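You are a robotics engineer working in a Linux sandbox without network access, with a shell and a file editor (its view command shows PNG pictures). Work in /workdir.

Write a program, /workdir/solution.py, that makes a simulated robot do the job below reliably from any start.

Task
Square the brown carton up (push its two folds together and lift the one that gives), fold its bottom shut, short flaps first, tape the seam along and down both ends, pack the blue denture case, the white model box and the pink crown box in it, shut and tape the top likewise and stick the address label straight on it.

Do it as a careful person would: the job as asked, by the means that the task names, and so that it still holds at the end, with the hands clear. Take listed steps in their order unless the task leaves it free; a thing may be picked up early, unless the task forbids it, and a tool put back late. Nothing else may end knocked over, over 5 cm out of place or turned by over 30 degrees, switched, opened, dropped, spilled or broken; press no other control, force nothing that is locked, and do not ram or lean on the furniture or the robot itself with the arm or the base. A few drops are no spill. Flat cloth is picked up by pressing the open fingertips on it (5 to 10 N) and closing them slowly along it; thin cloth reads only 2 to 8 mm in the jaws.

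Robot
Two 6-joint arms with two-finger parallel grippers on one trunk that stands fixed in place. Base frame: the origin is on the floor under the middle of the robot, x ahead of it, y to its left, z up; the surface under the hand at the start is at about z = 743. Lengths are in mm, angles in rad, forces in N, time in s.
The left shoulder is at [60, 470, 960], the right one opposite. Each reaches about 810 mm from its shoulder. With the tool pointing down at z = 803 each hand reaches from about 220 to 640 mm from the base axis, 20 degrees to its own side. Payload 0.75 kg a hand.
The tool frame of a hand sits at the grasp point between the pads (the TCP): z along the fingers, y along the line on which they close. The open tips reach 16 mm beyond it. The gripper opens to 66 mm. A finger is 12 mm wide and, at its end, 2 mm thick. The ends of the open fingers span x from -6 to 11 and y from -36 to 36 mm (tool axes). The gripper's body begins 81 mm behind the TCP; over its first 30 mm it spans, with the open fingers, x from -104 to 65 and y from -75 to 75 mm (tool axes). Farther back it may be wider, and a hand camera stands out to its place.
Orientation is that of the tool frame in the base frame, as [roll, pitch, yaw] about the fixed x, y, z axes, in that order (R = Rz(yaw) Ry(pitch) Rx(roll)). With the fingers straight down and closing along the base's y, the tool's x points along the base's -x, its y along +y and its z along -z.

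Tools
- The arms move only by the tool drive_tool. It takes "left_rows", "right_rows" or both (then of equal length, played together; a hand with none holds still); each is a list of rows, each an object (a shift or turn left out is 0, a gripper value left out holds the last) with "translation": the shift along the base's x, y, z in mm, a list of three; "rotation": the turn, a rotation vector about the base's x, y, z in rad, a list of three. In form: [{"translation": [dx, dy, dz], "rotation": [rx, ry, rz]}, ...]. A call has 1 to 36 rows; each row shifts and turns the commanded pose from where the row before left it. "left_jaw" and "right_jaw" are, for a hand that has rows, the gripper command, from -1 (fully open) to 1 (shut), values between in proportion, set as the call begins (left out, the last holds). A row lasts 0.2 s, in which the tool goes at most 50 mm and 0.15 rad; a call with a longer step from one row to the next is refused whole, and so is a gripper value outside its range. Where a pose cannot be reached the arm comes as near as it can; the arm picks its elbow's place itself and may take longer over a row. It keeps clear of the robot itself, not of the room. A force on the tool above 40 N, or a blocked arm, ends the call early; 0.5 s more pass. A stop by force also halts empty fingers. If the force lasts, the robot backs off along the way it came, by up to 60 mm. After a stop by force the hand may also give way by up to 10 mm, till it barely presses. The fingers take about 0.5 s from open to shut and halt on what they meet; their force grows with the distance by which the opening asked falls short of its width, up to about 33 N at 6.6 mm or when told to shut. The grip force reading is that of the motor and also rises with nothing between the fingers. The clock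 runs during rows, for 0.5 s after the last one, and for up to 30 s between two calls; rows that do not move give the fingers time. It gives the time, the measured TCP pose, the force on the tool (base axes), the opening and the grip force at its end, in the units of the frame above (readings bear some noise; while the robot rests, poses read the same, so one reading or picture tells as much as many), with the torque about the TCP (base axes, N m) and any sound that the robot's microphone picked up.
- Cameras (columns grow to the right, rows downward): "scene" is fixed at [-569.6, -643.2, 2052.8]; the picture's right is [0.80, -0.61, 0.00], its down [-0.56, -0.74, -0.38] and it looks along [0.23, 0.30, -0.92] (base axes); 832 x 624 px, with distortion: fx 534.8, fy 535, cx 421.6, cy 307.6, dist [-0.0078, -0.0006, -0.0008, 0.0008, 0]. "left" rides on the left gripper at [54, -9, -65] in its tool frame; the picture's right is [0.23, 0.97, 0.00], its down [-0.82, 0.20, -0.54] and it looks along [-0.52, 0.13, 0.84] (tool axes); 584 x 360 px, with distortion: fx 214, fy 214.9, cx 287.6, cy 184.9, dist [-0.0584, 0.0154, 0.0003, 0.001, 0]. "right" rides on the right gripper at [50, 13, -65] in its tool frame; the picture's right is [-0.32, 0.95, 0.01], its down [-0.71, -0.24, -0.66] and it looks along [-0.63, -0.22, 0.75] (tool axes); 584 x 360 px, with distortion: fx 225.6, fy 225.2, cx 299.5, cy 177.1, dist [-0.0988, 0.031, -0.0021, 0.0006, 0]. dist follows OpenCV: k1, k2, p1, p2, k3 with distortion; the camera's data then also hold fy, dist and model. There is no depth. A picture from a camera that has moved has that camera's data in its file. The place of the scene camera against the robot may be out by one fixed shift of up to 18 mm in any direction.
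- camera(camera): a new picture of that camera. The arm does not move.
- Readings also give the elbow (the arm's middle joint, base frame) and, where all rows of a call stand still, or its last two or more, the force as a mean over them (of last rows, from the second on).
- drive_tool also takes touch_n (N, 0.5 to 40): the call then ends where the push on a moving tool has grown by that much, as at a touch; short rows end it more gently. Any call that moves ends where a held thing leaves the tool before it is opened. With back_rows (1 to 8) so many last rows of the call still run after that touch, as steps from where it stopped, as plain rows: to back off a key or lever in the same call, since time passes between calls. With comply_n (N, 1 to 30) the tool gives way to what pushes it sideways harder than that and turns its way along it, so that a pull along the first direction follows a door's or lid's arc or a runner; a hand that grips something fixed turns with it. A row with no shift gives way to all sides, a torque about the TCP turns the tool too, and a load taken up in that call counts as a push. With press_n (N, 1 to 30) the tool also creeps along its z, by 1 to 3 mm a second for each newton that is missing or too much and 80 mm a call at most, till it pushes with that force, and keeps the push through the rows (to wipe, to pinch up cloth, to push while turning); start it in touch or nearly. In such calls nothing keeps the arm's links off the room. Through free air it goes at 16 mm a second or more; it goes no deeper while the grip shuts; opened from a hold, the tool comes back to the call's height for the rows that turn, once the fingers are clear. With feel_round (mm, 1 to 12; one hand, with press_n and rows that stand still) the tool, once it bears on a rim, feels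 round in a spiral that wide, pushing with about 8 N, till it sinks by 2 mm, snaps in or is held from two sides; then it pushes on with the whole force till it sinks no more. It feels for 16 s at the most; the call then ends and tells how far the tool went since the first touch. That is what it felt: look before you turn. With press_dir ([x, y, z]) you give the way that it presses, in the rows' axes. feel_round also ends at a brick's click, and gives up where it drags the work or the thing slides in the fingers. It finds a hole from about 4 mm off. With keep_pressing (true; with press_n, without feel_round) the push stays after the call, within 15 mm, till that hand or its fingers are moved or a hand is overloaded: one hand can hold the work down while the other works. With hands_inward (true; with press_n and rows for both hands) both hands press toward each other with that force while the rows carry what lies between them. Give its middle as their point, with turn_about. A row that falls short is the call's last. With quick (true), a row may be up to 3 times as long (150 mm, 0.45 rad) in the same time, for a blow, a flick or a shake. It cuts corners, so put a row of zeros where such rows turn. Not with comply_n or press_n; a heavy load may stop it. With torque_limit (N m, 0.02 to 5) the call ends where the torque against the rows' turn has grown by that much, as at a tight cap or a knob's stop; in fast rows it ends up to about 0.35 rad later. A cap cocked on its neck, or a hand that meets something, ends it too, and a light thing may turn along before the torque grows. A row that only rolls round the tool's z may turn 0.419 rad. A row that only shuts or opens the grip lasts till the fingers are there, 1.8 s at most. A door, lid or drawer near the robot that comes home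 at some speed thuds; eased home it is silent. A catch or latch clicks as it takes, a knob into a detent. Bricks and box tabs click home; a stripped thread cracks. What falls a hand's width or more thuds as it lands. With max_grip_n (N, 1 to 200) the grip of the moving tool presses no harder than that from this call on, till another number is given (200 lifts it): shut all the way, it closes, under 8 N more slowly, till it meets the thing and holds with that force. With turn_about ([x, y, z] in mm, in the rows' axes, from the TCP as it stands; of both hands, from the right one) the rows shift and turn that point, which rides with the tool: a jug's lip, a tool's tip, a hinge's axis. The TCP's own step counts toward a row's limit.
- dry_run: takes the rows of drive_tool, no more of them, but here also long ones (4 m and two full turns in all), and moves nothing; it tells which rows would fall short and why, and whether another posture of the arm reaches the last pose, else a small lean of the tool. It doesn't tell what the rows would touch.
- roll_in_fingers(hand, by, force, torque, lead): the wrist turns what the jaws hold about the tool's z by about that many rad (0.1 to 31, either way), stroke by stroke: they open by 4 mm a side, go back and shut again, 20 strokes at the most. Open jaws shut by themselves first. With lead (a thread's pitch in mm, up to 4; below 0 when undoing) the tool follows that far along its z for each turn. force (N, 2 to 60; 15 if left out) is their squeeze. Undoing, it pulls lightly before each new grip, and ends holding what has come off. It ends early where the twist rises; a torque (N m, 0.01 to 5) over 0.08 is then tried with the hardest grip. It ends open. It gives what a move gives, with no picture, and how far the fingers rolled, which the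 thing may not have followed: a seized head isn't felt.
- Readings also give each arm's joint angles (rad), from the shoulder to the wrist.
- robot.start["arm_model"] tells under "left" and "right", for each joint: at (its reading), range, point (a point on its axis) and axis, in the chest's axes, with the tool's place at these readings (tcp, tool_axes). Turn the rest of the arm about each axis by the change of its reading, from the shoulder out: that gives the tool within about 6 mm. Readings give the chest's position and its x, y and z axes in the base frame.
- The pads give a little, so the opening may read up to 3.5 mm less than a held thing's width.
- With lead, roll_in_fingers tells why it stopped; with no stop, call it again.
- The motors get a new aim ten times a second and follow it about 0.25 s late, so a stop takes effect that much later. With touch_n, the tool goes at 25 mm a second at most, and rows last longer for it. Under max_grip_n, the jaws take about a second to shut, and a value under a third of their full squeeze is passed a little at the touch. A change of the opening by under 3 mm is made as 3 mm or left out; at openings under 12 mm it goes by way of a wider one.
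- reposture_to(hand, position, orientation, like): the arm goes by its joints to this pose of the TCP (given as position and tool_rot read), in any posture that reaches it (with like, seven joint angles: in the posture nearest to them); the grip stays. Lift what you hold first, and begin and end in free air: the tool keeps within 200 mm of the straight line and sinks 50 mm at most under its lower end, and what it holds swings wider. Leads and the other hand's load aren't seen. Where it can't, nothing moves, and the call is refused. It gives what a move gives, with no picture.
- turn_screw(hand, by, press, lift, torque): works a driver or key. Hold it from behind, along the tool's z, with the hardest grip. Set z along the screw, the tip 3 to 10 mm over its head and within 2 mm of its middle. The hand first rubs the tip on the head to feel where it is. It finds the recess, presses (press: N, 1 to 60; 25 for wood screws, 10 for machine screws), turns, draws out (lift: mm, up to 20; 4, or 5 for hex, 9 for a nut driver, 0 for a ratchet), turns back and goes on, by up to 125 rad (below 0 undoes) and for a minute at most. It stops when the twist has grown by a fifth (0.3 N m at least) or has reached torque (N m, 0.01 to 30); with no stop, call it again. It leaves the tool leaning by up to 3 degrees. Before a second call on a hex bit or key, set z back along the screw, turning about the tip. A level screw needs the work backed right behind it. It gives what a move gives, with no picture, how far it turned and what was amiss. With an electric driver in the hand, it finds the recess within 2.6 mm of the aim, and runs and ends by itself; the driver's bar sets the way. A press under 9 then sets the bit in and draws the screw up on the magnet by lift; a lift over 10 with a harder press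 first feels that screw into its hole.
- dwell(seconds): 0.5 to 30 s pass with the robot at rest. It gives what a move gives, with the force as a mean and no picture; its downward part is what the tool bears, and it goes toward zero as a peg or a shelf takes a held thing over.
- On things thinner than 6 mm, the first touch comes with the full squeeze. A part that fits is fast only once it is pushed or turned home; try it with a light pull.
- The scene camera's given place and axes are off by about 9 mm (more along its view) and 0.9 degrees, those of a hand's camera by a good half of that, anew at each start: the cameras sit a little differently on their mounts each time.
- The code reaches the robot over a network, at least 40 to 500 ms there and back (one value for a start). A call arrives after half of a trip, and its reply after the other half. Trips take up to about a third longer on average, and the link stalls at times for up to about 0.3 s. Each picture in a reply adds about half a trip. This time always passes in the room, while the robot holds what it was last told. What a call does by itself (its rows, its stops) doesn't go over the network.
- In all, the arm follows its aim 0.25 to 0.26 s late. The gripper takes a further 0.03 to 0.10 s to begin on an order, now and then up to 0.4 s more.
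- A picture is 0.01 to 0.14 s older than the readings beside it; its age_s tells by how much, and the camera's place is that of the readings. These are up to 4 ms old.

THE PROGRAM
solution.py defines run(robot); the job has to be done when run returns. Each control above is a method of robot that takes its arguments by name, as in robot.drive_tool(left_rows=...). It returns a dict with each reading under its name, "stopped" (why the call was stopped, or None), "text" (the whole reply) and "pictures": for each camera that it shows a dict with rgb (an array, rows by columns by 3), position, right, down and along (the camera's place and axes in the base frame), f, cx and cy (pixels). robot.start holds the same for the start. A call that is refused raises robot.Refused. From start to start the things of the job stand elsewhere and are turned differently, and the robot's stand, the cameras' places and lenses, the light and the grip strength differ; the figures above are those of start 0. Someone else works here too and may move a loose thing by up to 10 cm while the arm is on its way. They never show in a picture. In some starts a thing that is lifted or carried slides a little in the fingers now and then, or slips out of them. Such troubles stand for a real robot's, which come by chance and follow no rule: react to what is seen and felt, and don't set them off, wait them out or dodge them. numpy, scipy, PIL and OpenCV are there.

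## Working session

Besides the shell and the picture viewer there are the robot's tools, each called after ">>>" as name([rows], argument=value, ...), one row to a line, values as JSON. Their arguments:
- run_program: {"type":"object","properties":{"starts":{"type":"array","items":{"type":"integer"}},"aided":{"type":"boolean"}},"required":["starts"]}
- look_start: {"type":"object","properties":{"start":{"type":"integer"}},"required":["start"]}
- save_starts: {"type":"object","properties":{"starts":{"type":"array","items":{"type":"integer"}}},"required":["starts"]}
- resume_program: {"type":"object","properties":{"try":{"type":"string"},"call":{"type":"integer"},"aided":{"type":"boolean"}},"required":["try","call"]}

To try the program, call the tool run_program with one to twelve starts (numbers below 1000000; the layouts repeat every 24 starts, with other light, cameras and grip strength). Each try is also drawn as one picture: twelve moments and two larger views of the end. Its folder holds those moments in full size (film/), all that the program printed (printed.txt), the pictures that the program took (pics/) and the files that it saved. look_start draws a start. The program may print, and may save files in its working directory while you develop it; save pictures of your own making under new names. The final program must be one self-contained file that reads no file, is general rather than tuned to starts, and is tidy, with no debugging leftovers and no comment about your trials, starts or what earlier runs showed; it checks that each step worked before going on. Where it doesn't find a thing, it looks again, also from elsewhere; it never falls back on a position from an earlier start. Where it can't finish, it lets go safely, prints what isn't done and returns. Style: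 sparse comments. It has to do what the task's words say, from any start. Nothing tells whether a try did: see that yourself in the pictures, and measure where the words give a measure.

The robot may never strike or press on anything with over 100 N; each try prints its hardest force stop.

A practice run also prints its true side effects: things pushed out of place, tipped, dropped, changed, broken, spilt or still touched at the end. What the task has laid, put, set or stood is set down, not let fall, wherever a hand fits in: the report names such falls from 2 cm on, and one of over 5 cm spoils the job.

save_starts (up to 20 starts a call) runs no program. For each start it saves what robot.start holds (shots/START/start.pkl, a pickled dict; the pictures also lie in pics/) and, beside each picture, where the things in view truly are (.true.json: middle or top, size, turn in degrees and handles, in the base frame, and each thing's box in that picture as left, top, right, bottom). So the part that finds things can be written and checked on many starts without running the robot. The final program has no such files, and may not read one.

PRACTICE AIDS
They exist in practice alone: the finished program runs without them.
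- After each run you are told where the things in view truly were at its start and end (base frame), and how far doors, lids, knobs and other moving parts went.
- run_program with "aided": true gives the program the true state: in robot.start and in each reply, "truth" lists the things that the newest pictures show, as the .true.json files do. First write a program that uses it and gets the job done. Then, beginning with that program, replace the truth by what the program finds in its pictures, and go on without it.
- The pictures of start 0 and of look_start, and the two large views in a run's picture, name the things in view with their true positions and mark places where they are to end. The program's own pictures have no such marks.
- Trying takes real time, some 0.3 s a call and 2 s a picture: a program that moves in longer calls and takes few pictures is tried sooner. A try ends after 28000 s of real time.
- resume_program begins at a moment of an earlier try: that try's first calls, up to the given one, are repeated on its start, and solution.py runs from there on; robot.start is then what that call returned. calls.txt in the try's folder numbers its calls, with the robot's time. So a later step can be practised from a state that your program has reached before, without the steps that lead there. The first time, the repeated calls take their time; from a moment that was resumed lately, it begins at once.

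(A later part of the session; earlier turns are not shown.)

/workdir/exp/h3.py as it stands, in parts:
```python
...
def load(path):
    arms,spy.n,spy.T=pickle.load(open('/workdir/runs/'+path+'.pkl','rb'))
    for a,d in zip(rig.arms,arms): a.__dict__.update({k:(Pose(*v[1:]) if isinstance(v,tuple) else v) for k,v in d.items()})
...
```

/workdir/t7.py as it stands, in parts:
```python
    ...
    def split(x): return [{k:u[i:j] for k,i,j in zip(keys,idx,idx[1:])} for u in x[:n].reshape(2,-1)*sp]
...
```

View /workdir/runs/095_start220/film.png

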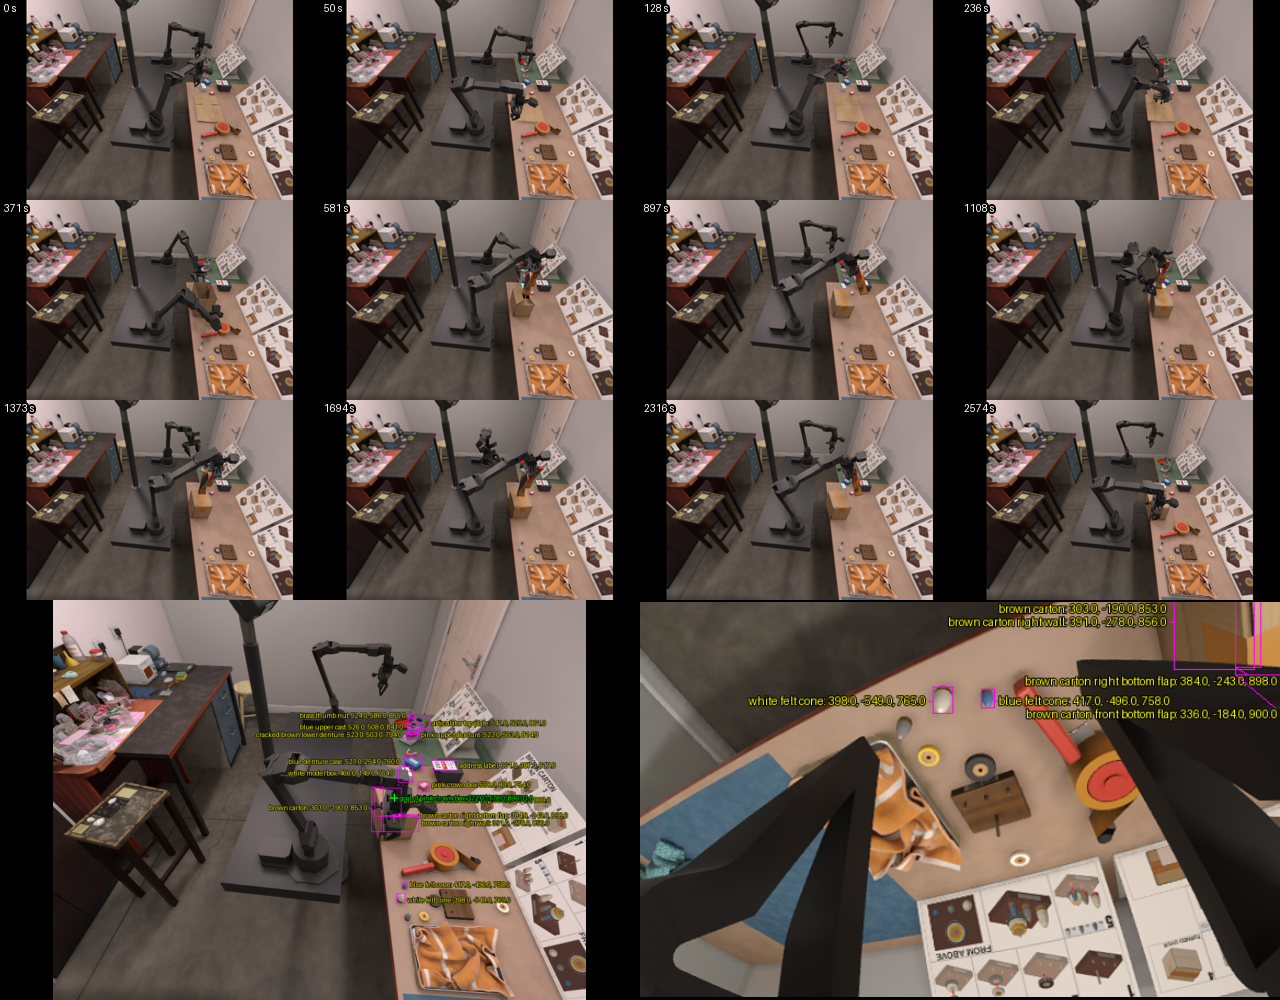

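```bash
cd /workdir
ls runs/095_start220 runs/095_start220/film; ls runs/095_start220/pics | wc -l; cat src/j_tape.py
```

```text
runs/095_start220:
calls.txt
film
film.png
pics
printed.txt
solution.py

runs/095_start220/film:
00_0s.png
01_50s.png
02_128s.png
03_236s.png
04_371s.png
05_581s.png
06_897s.png
07_1108s.png
08_1373s.png
09_1694s.png
10_2316s.png
11_2574s.png
500

# ---------------------------------------------------------------- taping

def gun_arc(gun, angle, tilt, slip=-3, sunk=-4):
    """The hand that holds the lying gun up by its handle while its nose stays on the table."""
    drawn = np.clip(norm((gun.p - SHOULDER * (1, -1, 1))[:2]) - 560, 0, 140) * min(angle / 36, 1)
    return gun @ Pose(vec(10 - drawn, 36, -28) + ry(angle) @ vec(slip - 246, 0, 28 + sunk), pointing(tilt)).ahead(-13)


def gun_pose(rim, x, z, nose):
    """The gun with its roller at x and z in the plane of the seam, its nose swung from down toward the right end."""
    return rim @ Pose((x, 0, z), ry(90 - nose) @ rx(-90))


def tent_pose(rim, z):
    tilt = np.interp(norm((rim @ (-72, 0, 0) - SHOULDER)[:2]), (630, 720), (36, 54))
    return rim @ tip_at((-72, 0, z + 2), inward(-1, tilt), 8)


def rest_pose(rim, z=0):
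    return rim @ tip_at((-15, -57, z + 2), inward(-1, 55, 55), 8)


SHOWN = 60, 85, -20
DRIFT = 5  # pressing on an end wall swings the gun sideways in the fingers
ASIDE = 0, 10, -10, 19, -19
RUNNING = 'rip, rip'
STROKES = {-1: ((-120, -44, -2), (-138, 20, -25), (30, 10, -30), SHOWN),
           1: ((22, 10, -30), SHOWN, (128, 10, -86), (114, -26, -88), (225, -20, -74))}


class Taping(Bench):
    def taping_ways(self, rim, x=HeldGun.x, stops=STROKES[-1] + STROKES[1][2:]):
        grip = HeldGun.grip(x)
        return [{self.left: [tent_pose(rim, 60), tent_pose(rim, 0)], self.right: [gun_pose(rim, *stop) @ grip for stop in stops]},
                {self.left: [rest_pose(rim, 60), rest_pose(rim)]}]

    def carry_gun(self, play=0):
        grips = [self.held.grip(changed(self.held.x, 3, self.held.x[3] + d)) for d in {-play, 0, play}]
        self.right.load = np.vstack([carried(grip.inv(), self.held.bulk) for grip in grips])

    def take_gun(self):
        """Stands the gun on its nose and lifts it by the end of its handle."""
        right, gun = self.right, self.gun
        self.held = HeldGun(right)
        if gun.name not in self.things:
            self.search(gun)

        def plan(tilts):
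            place, roll = gun.level(gun.x), Pose(R=rz(180 * (gun.x[4] > 90)))
            arc = [gun_arc(place, a, np.interp(a, (0, 40, 90), tilts)) @ roll for a in range(0, 91, 10)]
            return [arc[0].raised(110), arc[0].raised(45)] + arc + [arc[-1].raised(60)]

        tilts, _ = choose(((5, 15, 49), (5, 10, 25), (0, 0, 0), (-5, -15, -35), (25, 35, 55)), lambda t: right.plan(plan(t))[0], 0)
        self.reach({right: plan(tilts)}, 46)
        for above in (45, 26):
            self.move({right: plan(tilts)[2].raised(above)})
            self.confirm(gun, right)
        way = plan(tilts)
        for pose in (way[2].raised(26), way[2]):
            self.move({right: pose}, 10)
            self.settle(right)
        self.jaws({right: 0}, 4, max_grip_n=200)
        if not 15 < right.width < 30:
            self.jaws({right: 50})
            raise Failed('the fingers have missed the tape gun')
        del self.things[gun.name]
        right.least_width, gun.tumbled = 15, True
        for right.weight, part in ((3, way[3:7]), (0, way[7:-1]), (4.5, way[-1:])):
            self.move({right: part}, 18, hold=1)
        self.carry_gun(12 + abs(49 - tilts[-1] * cosd(gun.x[4])))
        self.station(self.left, y=350)

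    def present_gun(self):
        """Holds the gun upright over the carton, or as near to it as the arm reaches. Returns the rim moved under it."""
        right, rim, grip = self.right, self.carton.rim, self.held.grip(self.held.x)
        shown = lambda place: gun_pose(place, *SHOWN) @ grip
        place, _ = choose((rim @ Pose((d, -d, 0)) for d in range(0, 121, 15)), lambda place: right.plan([shown(place)])[0])
        if norm(shown(place).p - right.goal.p) < 260 and shown(place).angle_to(right.goal) < 0.9:
            self.guide(place, [SHOWN], step=25)
        else:
            self.go(right, right.plan([shown(place)] + self.taping_ways(rim)[0][right])[1][0])
        return place

    def swing_gun(self, least, most):
        """Tilts the hand until the gun's weight has swung it into that range against the friction of the fingers."""
        right, friction, way, inset = self.right, 17, 0, min((most - least) / 2, 6)
        self.measure_gun()
        for _ in range(6):
            if least <= self.held.x[3] <= most:
                break
            short = np.clip(self.held.x[3], least + inset, most - inset) - self.held.x[3]
            friction, way = friction + np.clip(short * way, -4, 8), np.sign(short)
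            pivot = Pose(right.goal.ahead(-120 if way > 0 else -HAND).p, self.carton.rim.R)
            tilted = pivot @ Pose(R=rx(short + friction * way)) @ pivot.inv() @ right.goal
            self.move({right: tilted.raised(30 * (way < 0))}, spin=0.06, hold=3)
            self.measure_gun()

    def swing_range(self, end):
        """The arm reaches further with more swing, but the fingers hold the gun more firmly with less."""
        reach = lambda swing: self.right.plan(
            self.taping_ways(self.carton.rim, changed(HeldGun.x, 3, swing), STROKES[end])[0][self.right])[0]
        least, _ = choose(range(119 - 7 * end, 147, 2), reach, 5)
        trace('range', end, least, round(_))
        return least, max(least + 7, 138)

    def lay_gun(self):
        """Sets the gun down on its nose, too slanted to stand, and lowers its handle."""
        right, place, (slip, _, sunk, swing) = self.right, self.gun.pose(self.gun_home), self.held.x[:4]

        def lowering(steeper, last):
            tilts = last, swing + steeper - 62, swing + steeper - 70
            arc = [gun_arc(place, a, np.interp(a, (0, 60, 70), tilts), slip, sunk) for a in range(70, -1, -5)]
            return [Pose(arc[0].p + place.R @ vec(-60, 0, 65), place.R @ pointing(swing - 86)), arc[0].raised(55)] + arc

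        def suits(way):
            margin, track = right.plan(way[1:], self.around(), 46)
            return min(margin, 100 * (1.9 - abs(track[0][3])), right.plan(way[:1])[0] + 5)

        right.load = NO_LOAD
        way, _ = choose((lowering(steeper, last) for steeper in (0, 8, 16) for last in (40, 50, 30, 58, 20, 10, 0)), suits, 15)
        trace('lay', round(_), [round(deg(np.arccos(-p.R[2, 2]))) for p in (way[0], way[2], way[-1])])
        self.carry_gun(12)
        self.go(right, min(right.ik(way[0]), key=lambda q: abs(q[3])))
        self.carry_gun()
        self.reach({right: way[1:]})
        self.settle(right, within=3)
        for right.weight, part, step in ((3, way[2:3], 8), (1, way[3:7], 14), (1, way[7:], 18)):
            if norm(right.lag) > 22:
                raise Failed('the tape gun does not lie down')
            self.move({right: part}, step, hold=1)
        right.unload()
        self.jaws({right: 46})
        self.lift(50, right)
        self.put(self.gun, self.gun_home)
        self.gun.tumbled = False

    def measure_gun(self):
        """Shows the gun to the left hand's camera."""
        place, views = self.present_gun(), []
        for attempt in range(3):
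            views += self.look(place @ (40, 0, 135), [self.left], 370, attempt, (24, 16, 34))
            if attempt:
                x, share = self.held.find(views)
                trace('held', x.round(), round(share, 2), true_grip(self))
                if share > SURE:
                    self.held.x = x
                    self.carry_gun()
                    self.present_gun()
                    return
        raise Failed('the tape gun is not to be seen in the hand')

    def guide(self, rim, stops, push=(0, 0), step=8, pry=None, hold=0):
        """Takes the roller through the stops. Returns what was heard."""
        if pry is not None:
            self.held.x[4] = pry
        grip, self.heard = self.held.grip(self.held.x), ''
        way = filled([self.right.goal @ grip.inv()] + [gun_pose(rim, *stop) for stop in stops], 500, 0.08)
        self.move({self.right: [gun @ grip for gun in way[1:]]}, step, hold=hold,
                  pushes={self.right: rim.R @ vec(push[0], 0, push[1])})
        return self.heard

    def stroke(self, rim, start, *stops):
        """Rolls along the top, and again to either side until tape is heard to come off all the way. Returns that line."""
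        right, taken = self.right, None
        for y, force in zip(ASIDE, (8, 9, 10, 12, 12)):
            line = rim @ Pose(EY * y)
            self.guide(line, [changed(start, 1, 26)], step=14)
            self.settle(right, within=2)
            heard = self.guide(line, [start], (0, -force), 6, hold=4)
            if right.lag[2] > 8 and start[0] < 0:  # the roller has gone over the edge
                rim = rim @ Pose(8 * EX)
            elif 'rip' in heard:
                taken = line
                if self.guide(line, stops, (1, -force - 1), 6).endswith(RUNNING):
                    break
            trace('stroke again')
            self.move({right: right.goal.raised(25)}, 10, pushes={right: NONE})
        return taken

    def climb(self, rim):
        """Rolls up the left end in the same way, and lifts the roller over the edge. Returns the line that it kept to."""
        for y in ASIDE:
            line = rim @ Pose(EY * y)
            self.guide(line, [(-132, -43, -6)], pry=min(self.held.x[4], 1))
            self.settle(self.right, within=2)
            if 'rip' in self.guide(line, [(-114, -43, -5)], (5, 0), 6, 9.5, 4):
                line = line @ Pose(EY * DRIFT * 1.6)
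                if self.guide(line, [(-114, -5, -14)], (5, 0), 5, 11, 1).endswith(RUNNING):
                    break
            trace('climb again')
        else:
            line = rim
        self.guide(line, [(-124, 0, -16), (-114, 24, -16)], step=12, pry=1)
        return line

    def hold_flaps(self):
        left, rim = self.left, self.carton.rim
        self.reach({left: [tent_pose(rim, 75).ahead(-30), tent_pose(rim, 0)]}, OPEN)
        self.move({left: tent_pose(rim, 55)})
        self.settle(left)
        self.move({left: tent_pose(rim, 18)}, 6, pushes={left: -8 * UP})
        self.move({left: tent_pose(rim, 0)}, 6, pushes={left: -14 * UP}, gaps={left: 36}, hold=2)

    def hold_edge(self):
        left, rim = self.left, self.carton.rim
        self.reach({left: [rest_pose(rim, 30).ahead(-40), rest_pose(rim)]}, 14)
        self.move({left: rest_pose(rim, 16)})
        self.settle(left, within=2)
        self.move({left: rest_pose(rim)}, 5, pushes={left: -14 * UP}, hold=1)

    def let_go(self):
        self.move({self.left: [self.left.goal.raised(25), self.left.goal.raised(50).ahead(-50)]}, 12, pushes={self.left: NONE})

    def tape_right(self):
        """Tapes from the middle of the seam over the right end and down."""
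        rim = self.carton.rim
        beside = lambda x, z: [(x, z, max(self.floor + 58 - rim.p[2] - z, 0) / 4.1 - 82)]  # keeps the hand above low things
        self.hold_flaps()
        if line := self.stroke(rim, (22, 12, -30), (50, 12, -18), (114, 12, -18)):
            self.guide(line, [(132, 16, -35), (132, 6, -82)], step=14, pry=-3)
            line = line @ Pose(-EY * DRIFT)
            for z in (-24, -42, -60):
                self.guide(line, beside(128, z))
                self.settle(self.right, within=2)
                self.guide(line, beside(114, z), (-5, 0), 6, -6, 3)
                trace('wall', z, round(self.right.lag @ rim.R[:, 0]), self.heard)
                if self.right.lag @ rim.R[:, 0] < 3 or z == -60:
                    break
                self.guide(line, beside(128, z), pry=-3)
            self.guide(line, beside(114, max(z - 34, -76, self.floor + 38 - rim.p[2])), (-6, 0), 4, hold=1)
            self.guide(rim, [(150, -45, -76), (225, -35, -68), (215, 70, -30)], step=14)
        self.let_go()

    def tape_left(self):
        """Tapes up the left end and along the seam."""
        rim = self.carton.rim
        self.hold_edge()
        self.guide(rim, [(-100, 50, -28), (-138, 20, -25), (-138, -10, -15)], step=25)
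        self.stroke(self.climb(rim @ Pose(EY * DRIFT)), (-83, 12, -16), (56, 12, -16))
        self.guide(rim, [(60, 60, -30), (180, 70, -30)], step=20)
        self.let_go()

    def bare_spots(self):
        """The places along the seam and down the ends, from the middle, that show no tape."""
        self.carton.taped = True
        self.put(self.carton, changed(self.carton.x, range(5, 9), 90))
        views, rim = self.locate_carton(), self.carton.rim
        for arm in self.free_arms():
            views += self.look(rim @ (-104 * arm.side, 0, -10), [arm], 290, 2, (40, 48, 32))
        along = np.array([s for s in range(-144, 145, 4) if not 96 < abs(s) < 112])
        down = np.maximum(abs(along) - 104, 0)
        path = np.column_stack([np.clip(along, -104, 104), 0 * along, -down])
        normals = np.where(down[:, None] > 0, np.sign(along)[:, None] * EX, UP) @ rim.R.T
        votes = 0
        for view in views:
            tone, seen = view.pick(view.tone, rim @ (path + vec(-12, -6, 6, 12, -44, -36, 36, 44)[:, None, None] * EY))
            warmth, facing = tone[..., 1:].sum(-1), (unit(view.pose.p - rim @ path) * normals).sum(1)
            votes += seen.all(0) * np.maximum(facing, 0) ** 2 * (warmth[:4].mean(0) - warmth[4:].mean(0) - 0.2)
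        self.carton.taped = (votes[abs(along) < 100] > 0).mean() > 0.28
        return along[votes <= 0]

    def tape_ends(self, ends):
        if not len(self.right.load):
            self.take_gun()
        for end in ends:
            self.swing_gun(*self.swing_range(end))
            self.locate_carton()
            (self.tape_right if end > 0 else self.tape_left)()
            if not self.carton.taped:
                self.bare_spots()
            if not self.carton.taped:
                raise Failed('the tape does not take')

    def put_gun_away(self):
        for step in 3 * [lambda: self.swing_gun(130, 158), self.lay_gun]:
            if len(self.right.load):
                self.attempt(step)

    def tape(self):
        ends = [1, -1]
        for attempt in range(7):
            if self.attempt(lambda: self.tape_ends(ends)) or attempt % 2 and len(self.right.load):
                self.put_gun_away()
            if not len(self.right.load):
                self.attempt(lambda: self.search(self.gun))
                bare = self.bare_spots()
                trace('bare', bare)
                if not (ends := [end for end in (1, -1) if (end * (bare - 30) > 0).any()]):
                    break
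        else:
            raise Failed('the tape does not cover the seam')
        astray = norm(wrap(self.gun.x - self.gun_home, 360)) > 30
        if self.gun.tumbled and astray and self.attempt(self.take_gun):
            self.put_gun_away()
```

```bash
cd /workdir && ls runs/095_start220/pics/*.png | sed 's/.*\///; s/.png//' | paste -sd' ' | cut -c1-3000; sed -n '1,3p;330,333p' runs/095_start220/calls.txt | cut -c1-400; cat t14.py
```

```text
000_left 000_right 000_scene 008_left 011_left 015_left 019_left 023_left 026_left 030_left 033_left 037_left 041_left 044_left 048_left 052_left 058_left 062_left 068_left 072_left 076_left 081_right 085_right 088_right 092_right 095_right 099_right 1001_left 1004_left 1010_left 1013_left 1019_left 1022_left 1026_left 1029_left 102_right 1051_left 1054_left 1060_left 1063_left 1069_left 106_right 1072_left 1078_left 1081_left 1099_right 109_right 1102_right 1106_left 1107_right 1110_left 1113_right 1117_right 1120_right 1132_left 1135_left 113_right 1141_left 1144_left 1151_left 1154_left 1160_left 1163_left 1167_left 116_right 1170_left 1189_left 1192_left 1198_left 1202_left 1208_left 120_right 1211_left 1217_left 1220_left 1231_right 1234_right 1238_left 1239_right 123_right 1242_left 1245_right 1249_right 1252_right 1267_left 1270_left 1276_left 1279_left 1285_left 1288_left 1294_left 1297_left 129_right 1301_left 1304_left 1328_left 1331_left 1337_left 133_right 1340_left 1346_left 1349_left 1355_left 1358_left 1376_right 1379_right 1383_left 1384_right 1387_left 138_right 1390_right 142_right 145_right 150_left 151_right 164_left 165_right 201_left 202_right 230_left 231_right 235_left 236_right 255_left 256_right 291_left 292_right 310_left 311_right 329_left 330_right 334_right 337_right 350_left 353_left 357_left 360_left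 383_left 386_left 389_left 393_left 396_left 403_left 406_left 412_left 415_left 422_left 425_left 429_left 432_left 453_left 456_left 463_left 466_left 472_left 475_left 482_left 485_left 496_right 499_right 504_left 505_right 508_left 511_right 515_right 518_right 536_left 539_left 545_left 548_left 554_left 558_left 564_left 567_left 571_left 574_left 598_left 601_left 607_left 611_left 617_left 620_left 626_left 629_left 633_left 636_left 657_left 660_left 672_right 675_right 679_left 680_right 683_left 686_right 690_right 693_right 708_left 712_left 718_left 721_left 727_left 730_left 736_left 739_left 743_left 747_left 770_left 773_left 780_left 783_left 789_left 792_left 798_left 801_left 818_right 821_right 825_left 826_right 829_left 832_right 836_right 839_right 854_left 857_left 864_left 867_left 873_left 876_left 882_left 885_left 889_left 892_left 915_left 918_left 924_left 927_left 933_left 936_left 942_left 946_left 957_right 960_right 964_left 965_right 968_left 971_right 975_right 978_right 991_left 995_left
1 6.0 s drive_tool
2 6.9 s reposture_to
3 10.1 s drive_tool
330 605.6 s drive_tool
331 606.4 s drive_tool
332 608.2 s drive_tool
333 610.8 s drive_tool
exec(open('t1.py').read())
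ims=[]
for a in sys.argv[2:]:
    job,v,T=undump('runs/%s.pkl'%a)
    ims+=[w.rgb for w in v]
sheet(ims,int(sys.argv[1]))
```

```bash
cd /workdir && cat > sh.py <<'EOF'
# sh.py cols RUN_startS pic... -> v/a.png
import sys,cv2,numpy as np
cols=int(sys.argv[1]); d=None; ims=[]
for a in sys.argv[2:]:
    if '_start' in a: d=a; continue
    im=cv2.resize(cv2.imread(f'runs/{d}/pics/{a}.png'),(584,360)); cv2.putText(im,d[-3:]+' '+a,(4,16),0,.5,(0,255,0),1); ims.append(im)
while len(ims)%cols: ims.append(0*ims[0])
cv2.imwrite('v/a.png',np.vstack([np.hstack(ims[i:i+cols]) for i in range(0,len(ims),cols)]))
EOF
python3 sh.py 3 095_start220 504_left 505_right 508_left 511_right 515_right 518_right 679_left 680_right 683_left 686_right 690_right 693_right
```

```text
(no output)
```

View /workdir/v/a.png

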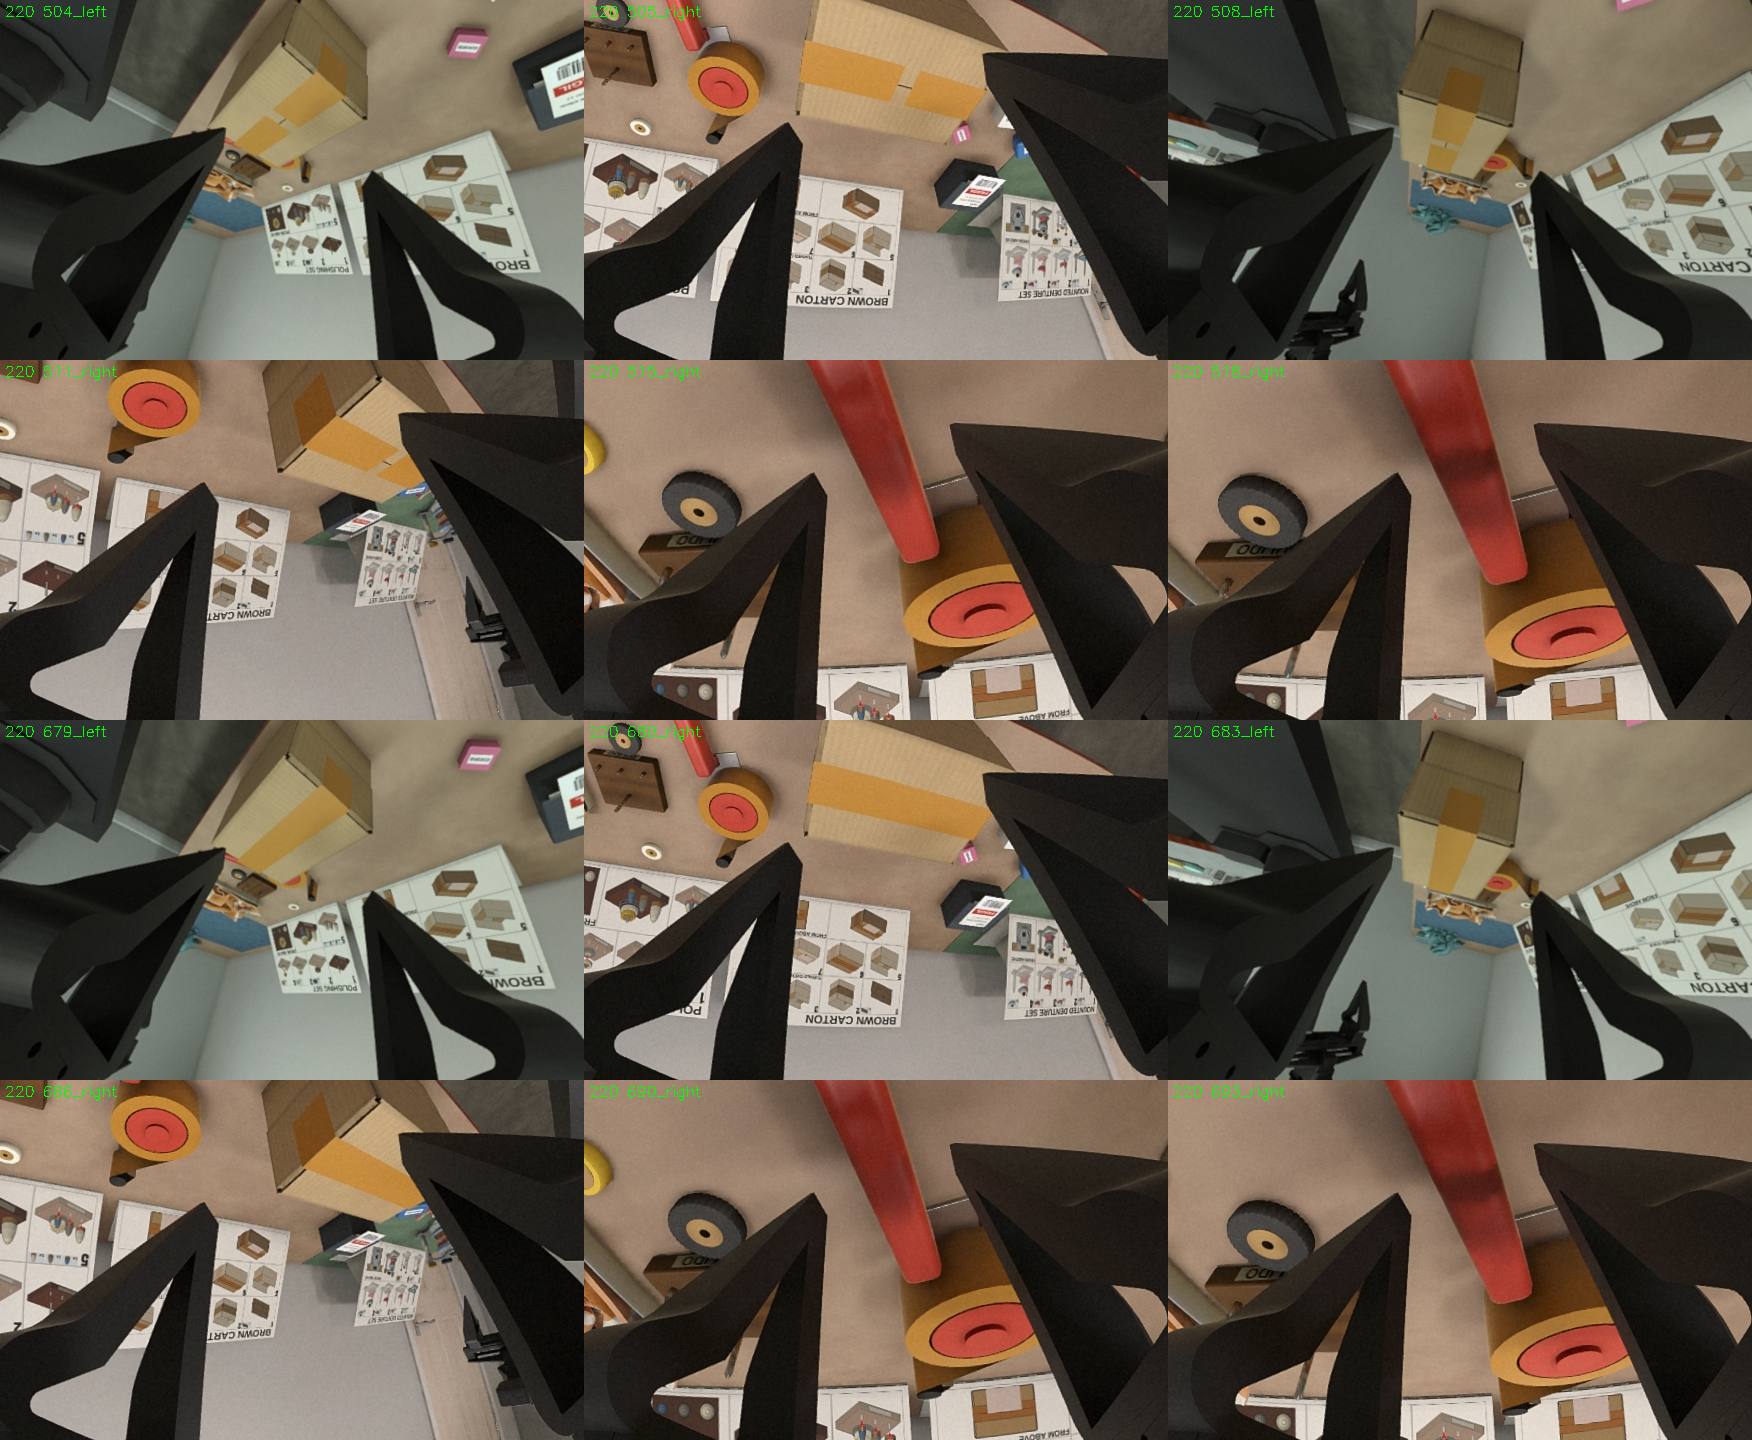

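```bash
cd /workdir && grep -n -A62 '^class View' src/c_view.py; ls *.py | paste -sd' '
```

```text
6:class View:
7-    """An undistorted picture from a hand's camera, with the parts that the robot covers masked."""
8-
9-    def __init__(self, rig, arm, picture):
10-        self.arm, self.q = arm, arm.raw_q
11-        R = Rotation.from_matrix(np.column_stack([picture[k] for k in ('right', 'down', 'along')])).as_matrix()
12-        self.mount = arm.fk(self.q).inv() @ Pose(picture['position'] + arm.seat, R)
13-        self.focus, self.centre = vec(picture['f'], picture.get('fy', picture['f'])), vec(picture['cx'], picture['cy'])
14-        K = np.vstack([np.column_stack([np.diag(self.focus), self.centre]), UP])
15-        rgb = np.asarray(picture['rgb'], np.uint8)
16-        self.size = rgb.shape[1::-1]
17-        grid = cv2.initUndistortRectifyMap(K, vec(*picture.get('dist', np.zeros(5))), None, K, self.size, cv2.CV_32FC2)[0]
18-        self.rgb = cv2.remap(rgb, grid, None, cv2.INTER_CUBIC, borderMode=cv2.BORDER_REPLICATE)
19-        self.place()
20-        self.clear = np.zeros(rgb.shape[:2], np.uint8)
21-        self.clear[3:-3, 3:-3] = 1
22-        tip, root = (vec(*itertools.product(*ranges)) for ranges in (((-8, 13), (-2, 5), (18,)), ((-38, 25), (-2, 27), (-50,))))
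23-        for side in (-1, 1):
24-            finger = (np.linspace(tip, root, 12).reshape(-1, 3) + EY * arm.width / 2) * vec(1, side, 1)
25-            pixels, depth = self.project(arm.pose @ finger)
26-            cv2.fillConvexPoly(self.clear, cv2.convexHull(pixels[depth > 8].astype(np.int32)), 0)
27-        balls = rig.other(arm).balls(rig.other(arm).q)
28-        balls = np.delete(balls, np.arange(len(rig.other(arm).load)) + 2 * len(FINGER) + len(PALM), 0)
29-        for pixel, depth, radius in zip(*self.project(balls[:, :3]), balls[:, 3]):
30-            if depth > radius + 20:
31-                cv2.circle(self.clear, tuple(map(int, pixel)), int(1.25 * radius * self.focus[0] / depth), 0, -1)
32-
33-    def place(self):
34-        self.pose = self.arm.fk(self.q + self.arm.offset) @ self.mount @ self.arm.eye
35-
36-    def project(self, points):
37-        c = (points - self.pose.p) @ self.pose.R
38-        return c[..., :2] / np.maximum(c[..., 2:], 1e-2) * self.focus + self.centre, c[..., 2]
39-
40-    def pick(self, image, points):
41-        """The image's values at the points, and which of them are in sight."""
42-        pixels = self.project(points)[0].astype(np.float32)
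43-        shape, pixels = pixels.shape[:-1], pixels.reshape(len(pixels), -1, 2)
44-        return (cv2.remap(image, pixels, None, cv2.INTER_LINEAR).reshape(shape + image.shape[2:]),
45-                cv2.remap(self.clear, pixels, None, cv2.INTER_NEAREST).reshape(shape) > 0)
46-
47-    @cached_property
48-    def tone(self):
49-        """Brightness and two colour differences, all logarithmic."""
50-        r, g, b = cv2.split(np.log(cv2.GaussianBlur(self.rgb.astype(np.float32), None, 0.6) + 12))
51-        return np.dstack([(r + g + b) / 3, 2 * (r - g), 1.5 * (g - b)])
52-
53-    def mask(self, colour):
54-        hue, saturation, value = cv2.split(cv2.cvtColor((self.rgb / self.arm.white).astype(np.float32), cv2.COLOR_RGB2HSV))
55-        if colour == 'white':
56-            return (saturation < np.where(hue > 150, 0.2, 0.12)) & (value > 0.6)
57-        middle, spread, least = HUES[colour]
58-        return (abs(wrap(hue - middle, 360)) < spread) & (saturation > least) & (value > 0.25)
59-
60-    @cached_property
61-    def features(self):
62-        sift = cv2.SIFT_create(900, contrastThreshold=0.012, enable_precise_upscale=True)
63-        keys, marks = sift.detectAndCompute(cv2.cvtColor(self.rgb, cv2.COLOR_RGB2GRAY), cv2.erode(self.clear, np.ones((9, 9))))
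64-        marks = np.zeros((0, 128)) if marks is None else np.sqrt(marks / marks.sum(1, keepdims=True))
65-        return (np.reshape([k.pt for k in keys], (-1, 2)) - self.centre) / self.focus, marks
66-
67-    @cached_property
68-    def lines(self):
an1.py an2.py an3.py dry.py dry_more.py e1.py ed.py env.py final_090.py final_094.py final_095.py fixj.py join.py lay.py map1.py mont.py ortho.py plot.py prep.py prep2.py rb.py reach1.py reg.py sat.py sh.py solution.py sv.py t1.py t10.py t11.py t12.py t13.py t14.py t15.py t16.py t17.py t18.py t19.py t2.py t20.py t5.py t6.py t7.py t8.py t9.py upg.py walls.py
```

```bash
cd /workdir && cat > wm.py <<'EOF'
import sys,cv2,numpy as np
def W(p):
    rgb=cv2.imread(p)[...,::-1]
    r,g,b=cv2.split(np.log(cv2.GaussianBlur(rgb.astype(np.float32),None,0.6)+12)); return 2*(r-g)+1.5*(g-b)
d='runs/095_start220/pics/'
w=W(d+'683_left.png'); print('683 left end, rows 60..110 at col 460 / 425 / 500'); 
for r in range(60,175,6): print(r,[round(float(w[r-1:r+2,c-3:c+4].mean()),2) for c in (425,int(463-(r-70)*.22),498-int(max(r-120,0)*.3))],end=' ')
print()
w=W(d+'686_right.png')
for r in range(10,90,5): print(r,[round(float(w[r-1:r+2,c-2:c+3].mean()),2) for c in (282,314,348)],end=' ')
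EOF
python3 wm.py; python3 sh.py 2 095_start220 1383_left 1384_right 1387_left 1390_right; sed -n '694,830p' runs/095_start220/calls.txt | awk '{printf "%s:%s ", $1,$2}' | cut -c1-200; cat runs/095_start220/pics/683_left.json | cut -c1-700
```

```text
683 left end, rows 60..110 at col 460 / 425 / 500
60 [0.44, 0.43, 0.47] 66 [0.43, 0.43, 0.46] 72 [0.44, 0.43, 0.46] 78 [0.45, 0.43, 0.45] 84 [0.45, 0.46, 0.45] 90 [0.45, 0.48, 0.46] 96 [0.47, 0.47, 0.48] 102 [0.47, 0.47, 0.5] 108 [0.47, 0.47, 0.5] 114 [0.48, 0.46, 0.52] 120 [0.47, 0.47, 0.24] 126 [0.46, 0.45, 0.04] 132 [0.45, 0.46, 0.04] 138 [0.46, 0.48, 0.03] 144 [0.46, 0.48, 0.03] 150 [0.47, 0.24, 0.03] 156 [0.47, 0.17, 0.03] 162 [0.17, 0.21, 0.03] 168 [0.29, 0.21, 0.04] 174 [0.11, 0.59, 0.03] 
10 [1.04, 1.02, 1.0] 15 [1.06, 1.04, 1.01] 20 [1.05, 1.55, 0.98] 25 [1.03, 1.98, 0.98] 30 [0.98, 1.96, 0.97] 35 [1.01, 1.98, 0.94] 40 [1.01, 2.02, 0.82] 45 [1.03, 2.0, 0.72] 50 [1.03, 2.02, 0.93] 55 [1.04, 2.06, 0.67] 60 [1.02, 2.13, 0.74] 65 [1.02, 2.06, 1.52] 70 [1.0, 2.09, 1.65] 75 [1.02, 1.74, 1.69] 80 [1.02, 1.67, 1.68] 85 [1.01, 1.74, 1.69] 694:1314.4 695:1316.2 696:1317.9 697:1318.8 698:1320.8 699:1324.8 700:1331.8 701:1333.2 702:1333.9 703:1334.7 704:1336.5 705:1339.1 706:1346.2 707:1348.6 708:1351.0 709:1354.2 710:1355.2 711:1355.3 71
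{"position": [383.4, 170.0, 1078.3], "right": [0.9421, 0.2963, -0.1566], "down": [0.2535, -0.3247, 0.9113], "along": [0.2192, -0.8982, -0.381], "f": 238.7, "cx": 295.9, "cy": 178.8, "fy": 238.1, "dist": [-0.0662, 0.0115, -0.0008, -0.0002, 0], "model": "radial", "age_s": 0.046}
```

View /workdir/v/a.png

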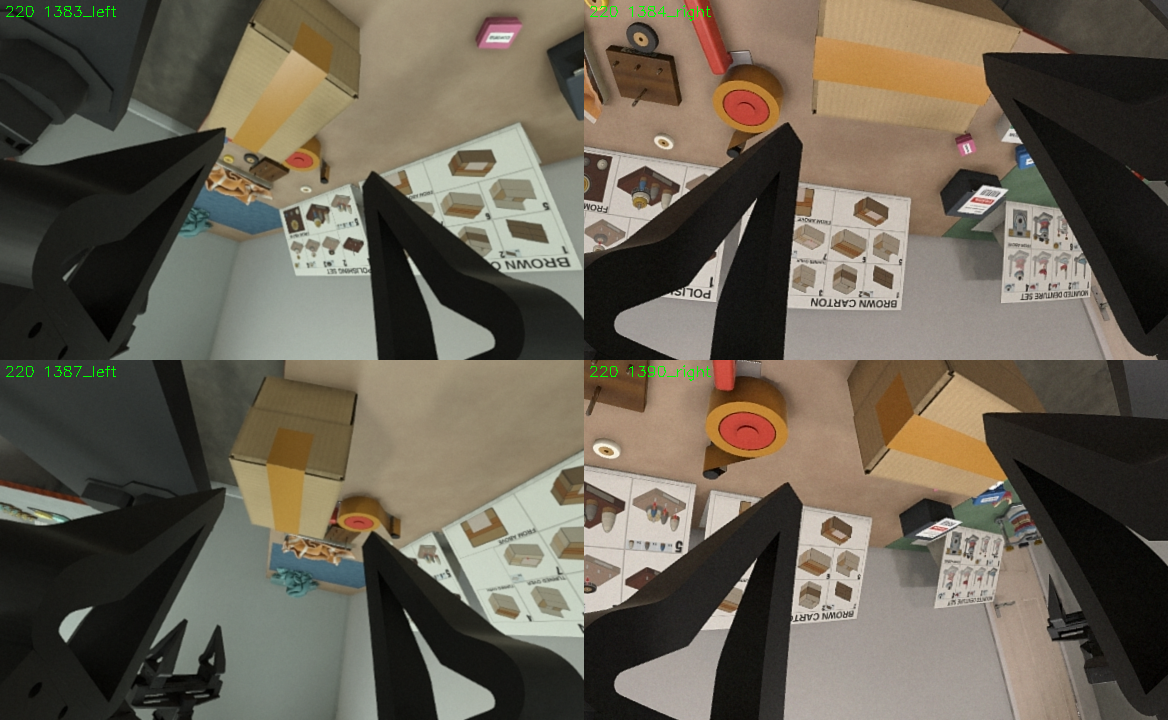

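```bash
cd /workdir && cat > wm.py <<'EOF'
import sys,cv2,numpy as np
def W(p):
    rgb=cv2.imread(p)[...,::-1]
    r,g,b=cv2.split(np.log(cv2.GaussianBlur(rgb.astype(np.float32),None,0.6)+12)); return 2*(r-g)+1.5*(g-b),(r+g+b)/3
d='runs/095_start220/pics/'
def line(p,a,b,n=14):
    w,l=W(d+p+'.png'); pts=np.linspace(a,b,n).round().astype(int)
    print(p,[round(float(w[y-1:y+2,x-1:x+2].mean()),2) for x,y in pts])
line('679_left',(318,62),(238,140)); line('679_left',(290,45),(222,122)); line('679_left',(348,92),(270,150))
line('1383_left',(310,62),(238,140)); line('1383_left',(280,38),(222,118)); line('1383_left',(338,90),(268,150))
line('683_left',(293,108),(279,170)); line('683_left',(255,105),(250,165)); line('683_left',(296,68),(293,102),8); line('683_left',(262,62),(255,95),8)
line('680_right',(226,62),(395,102)); line('680_right',(230,20),(395,60))
EOF
python3 wm.py; grep -n -A22 'def locate_carton' src/f_bench.py; grep -n -A22 'def look' src/f_bench.py
```

```text
679_left [0.59, 0.58, 0.6, 0.64, 0.62, 0.65, 0.72, 0.79, 0.87, 0.98, 0.94, 1.04, 1.15, 1.35]
679_left [0.55, 0.57, 0.57, 0.57, 0.56, 0.57, 0.57, 0.56, 0.56, 0.57, 0.55, 0.56, 0.55, 0.57]
679_left [0.93, 0.86, 0.73, 0.76, 0.7, 0.72, 0.66, 0.66, 0.63, 0.62, 0.59, 0.58, 0.57, 0.57]
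1383_left [0.91, 0.72, 0.77, 0.83, 0.88, 0.92, 1.0, 1.08, 1.15, 1.24, 1.31, 1.38, 1.43, 1.46]
1383_left [0.65, 0.64, 0.58, 0.58, 0.57, 0.57, 0.58, 0.57, 0.57, 0.57, 0.57, 0.57, 0.57, 0.56]
1383_left [0.56, 0.59, 0.59, 0.6, 0.61, 0.61, 0.6, 0.6, 0.59, 0.58, 0.57, 0.57, 0.56, 0.56]
683_left [1.65, 1.39, 1.42, 1.44, 1.45, 1.47, 1.46, 1.47, 1.46, 1.46, 1.45, 1.45, 1.44, 1.39]
683_left [0.57, 0.59, 0.59, 0.58, 0.58, 0.57, 0.58, 0.56, 0.56, 0.56, 0.56, 0.56, 0.56, 0.46]
683_left [0.86, 1.58, 1.7, 1.72, 1.73, 1.71, 1.71, 1.71]
683_left [0.83, 0.81, 0.83, 0.81, 0.82, 0.82, 0.81, 0.72]
680_right [1.18, 1.61, 1.68, 1.71, 1.69, 1.73, 1.69, 1.69, 1.69, 1.65, 1.68, 1.61, 1.65, 1.63]
680_right [0.56, 0.7, 0.72, 0.71, 0.71, 0.71, 0.72, 0.73, 0.72, 0.73, 0.72, 0.73, 0.73, 0.73]
188:    def locate_carton(self):
189-        return self.locate(self.carton, self.free_arms(), self.carton.middle(self.carton.x).p[2] - self.floor, 370, 300)
190-
191-
137:    def look(self, target, arms, away, attempt=0, slopes=(58, 48, 38)):
138-        arms = [arm for arm in arms if distance(arm, target) < 850] or arms[:1]
139-        for arm in sorted(arms, key=lambda arm: arm.side * arm.pose.p[1]):
140-            others = self.obstacles(arm)
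141-            bearing = heading(target - arm.shoulder) + arm.side * (0, 35, -30)[attempt % 3]
142-            options = (looking(arm, target, bearing + arm.side * b, slope, away + more)
143-                       for more in (0, 50, 100, 170) for b in (0, 25, -25) for slope in slopes)
144-            self.reach({arm: [choose(options, lambda pose: arm.plan([pose], others, OPEN)[0], 20)[0]]}, OPEN)
145-        return self.pictures(*arms)
146-
147-    def locate(self, thing, arms=None, height=0, away=300, reach=150):
148-        """Looks at a thing anew, from further sides until it is found."""
149-        views, place = [], thing.x[:3]
150-        arms = arms or [min(self.free_arms(), key=lambda arm: distance(arm, place) + norm(arm.pose.p - place))]
151-        for attempt in range(3):
152-            views += self.look(place + UP * height, arms, away + 30 * attempt, attempt)
153-            if len(views) > 1 and self.accept(thing, *thing.find(views, (thing.x - reach, thing.x + reach), self.floor)):
154-                return views
155-        raise Failed(f'the {thing.name} is not to be seen')
156-
157-    def search(self, thing):
158-        """Looks for a thing near its last place and then all over the table."""
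159-        with contextlib.suppress(Failed):
```

```bash
cd /workdir && cat > wm.py <<'EOF'
import sys,cv2,numpy as np
d='runs/095_start220/pics/'
def line(p,a,b,n=8):
    im=cv2.imread(d+p+'.png')[...,::-1]; pts=np.linspace(a,b,n).round().astype(int)
    print(p,' '.join(str(im[y-1:y+2,x-1:x+2].mean((0,1)).round().astype(int)) for x,y in pts))
line('679_left',(318,62),(238,140)); line('679_left',(290,45),(222,122))
line('1383_left',(310,62),(238,140)); line('1383_left',(280,38),(222,118))
im=np.hstack([cv2.resize(cv2.imread(d+p+'.png')[0:180,200:380],None,fx=2.2,fy=2.2) for p in ('679_left','825_left','964_left','1106_left')]); cv2.imwrite('v/a.png',im)
EOF
python3 wm.py
```

```text
679_left [140 128  94] [168 155 112] [171 157 114] [173 156 110] [173 151  99] [173 146  88] [173 145  85] [172 128  70]
679_left [155 144 108] [166 153 112] [170 158 117] [169 156 115] [169 156 116] [169 156 116] [173 159 118] [173 159 118]
1383_left [166 140  94] [193 164 116] [191 161 109] [187 156  99] [183 149  87] [181 144  78] [180 142  70] [177 140  65]
1383_left [127 114  81] [168 155 114] [171 157 116] [175 161 119] [173 159 117] [173 160 119] [175 161 119] [178 165 122]
```

View /workdir/v/a.png

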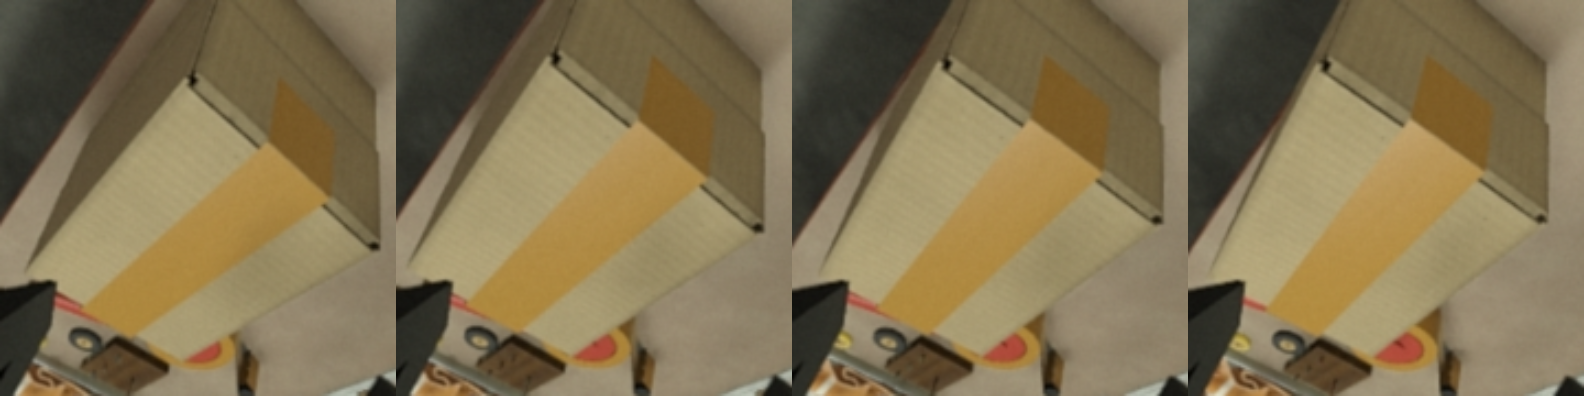

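```bash
cd /workdir && cat > wm.py <<'EOF'
import sys,cv2,numpy as np,json
d='runs/095_start220/pics/'
def und(p):
    j=json.load(open(d+p+'.json')); K=np.array([[j['f'],0,j['cx']],[0,j['fy'],j['cy']],[0,0,1]]); print(p,j['position'],j['along'],j['f'],j['dist'])
    return cv2.undistort(cv2.imread(d+p+'.png'),K,np.array(j['dist']))
ims=[cv2.resize(und(p)[0:160,230:450],None,fx=2.2,fy=2.2) for p in ('511_right','686_right','832_right','971_right','1113_right','1245_right')]
cv2.imwrite('v/a.png',np.vstack([np.hstack(ims[:3]),np.hstack(ims[3:])]))
EOF
python3 wm.py; grep -n -A10 '^def looking' src/*.py
```

```text
511_right [312.4, -437.5, 1080.9] [0.6378, 0.6957, -0.3304] 281.6 [-0.122, 0.0139, -0.0013, -0.0003, 0]
686_right [304.1, -443.5, 1080.3] [0.6401, 0.6952, -0.327] 281.6 [-0.122, 0.0139, -0.0013, -0.0003, 0]
832_right [297.2, -447.6, 1082.3] [0.6399, 0.6946, -0.3287] 281.6 [-0.122, 0.0139, -0.0013, -0.0003, 0]
971_right [297.8, -448.6, 1083.9] [0.6385, 0.6966, -0.3271] 281.6 [-0.122, 0.0139, -0.0013, -0.0003, 0]
1113_right [288.6, -454.0, 1083.3] [0.6425, 0.6922, -0.3288] 281.6 [-0.122, 0.0139, -0.0013, -0.0003, 0]
1245_right [284.7, -457.7, 1081.3] [0.6469, 0.6898, -0.3252] 281.6 [-0.122, 0.0139, -0.0013, -0.0003, 0]
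src/c_view.py:173:def looking(arm, target, bearing, slope, distance):
src/c_view.py-174-    """A tool pose whose camera sees the target past the fingers."""
src/c_view.py-175-    R = pointing(90 - slope, bearing)
src/c_view.py-176-    return Pose(target - R[:, 2] * distance, R @ ry(-deg(np.arcsin(arm.sight[0])) - 18)) @ Pose(-CAMERA)
src/c_view.py-177-
src/c_view.py-178-
```

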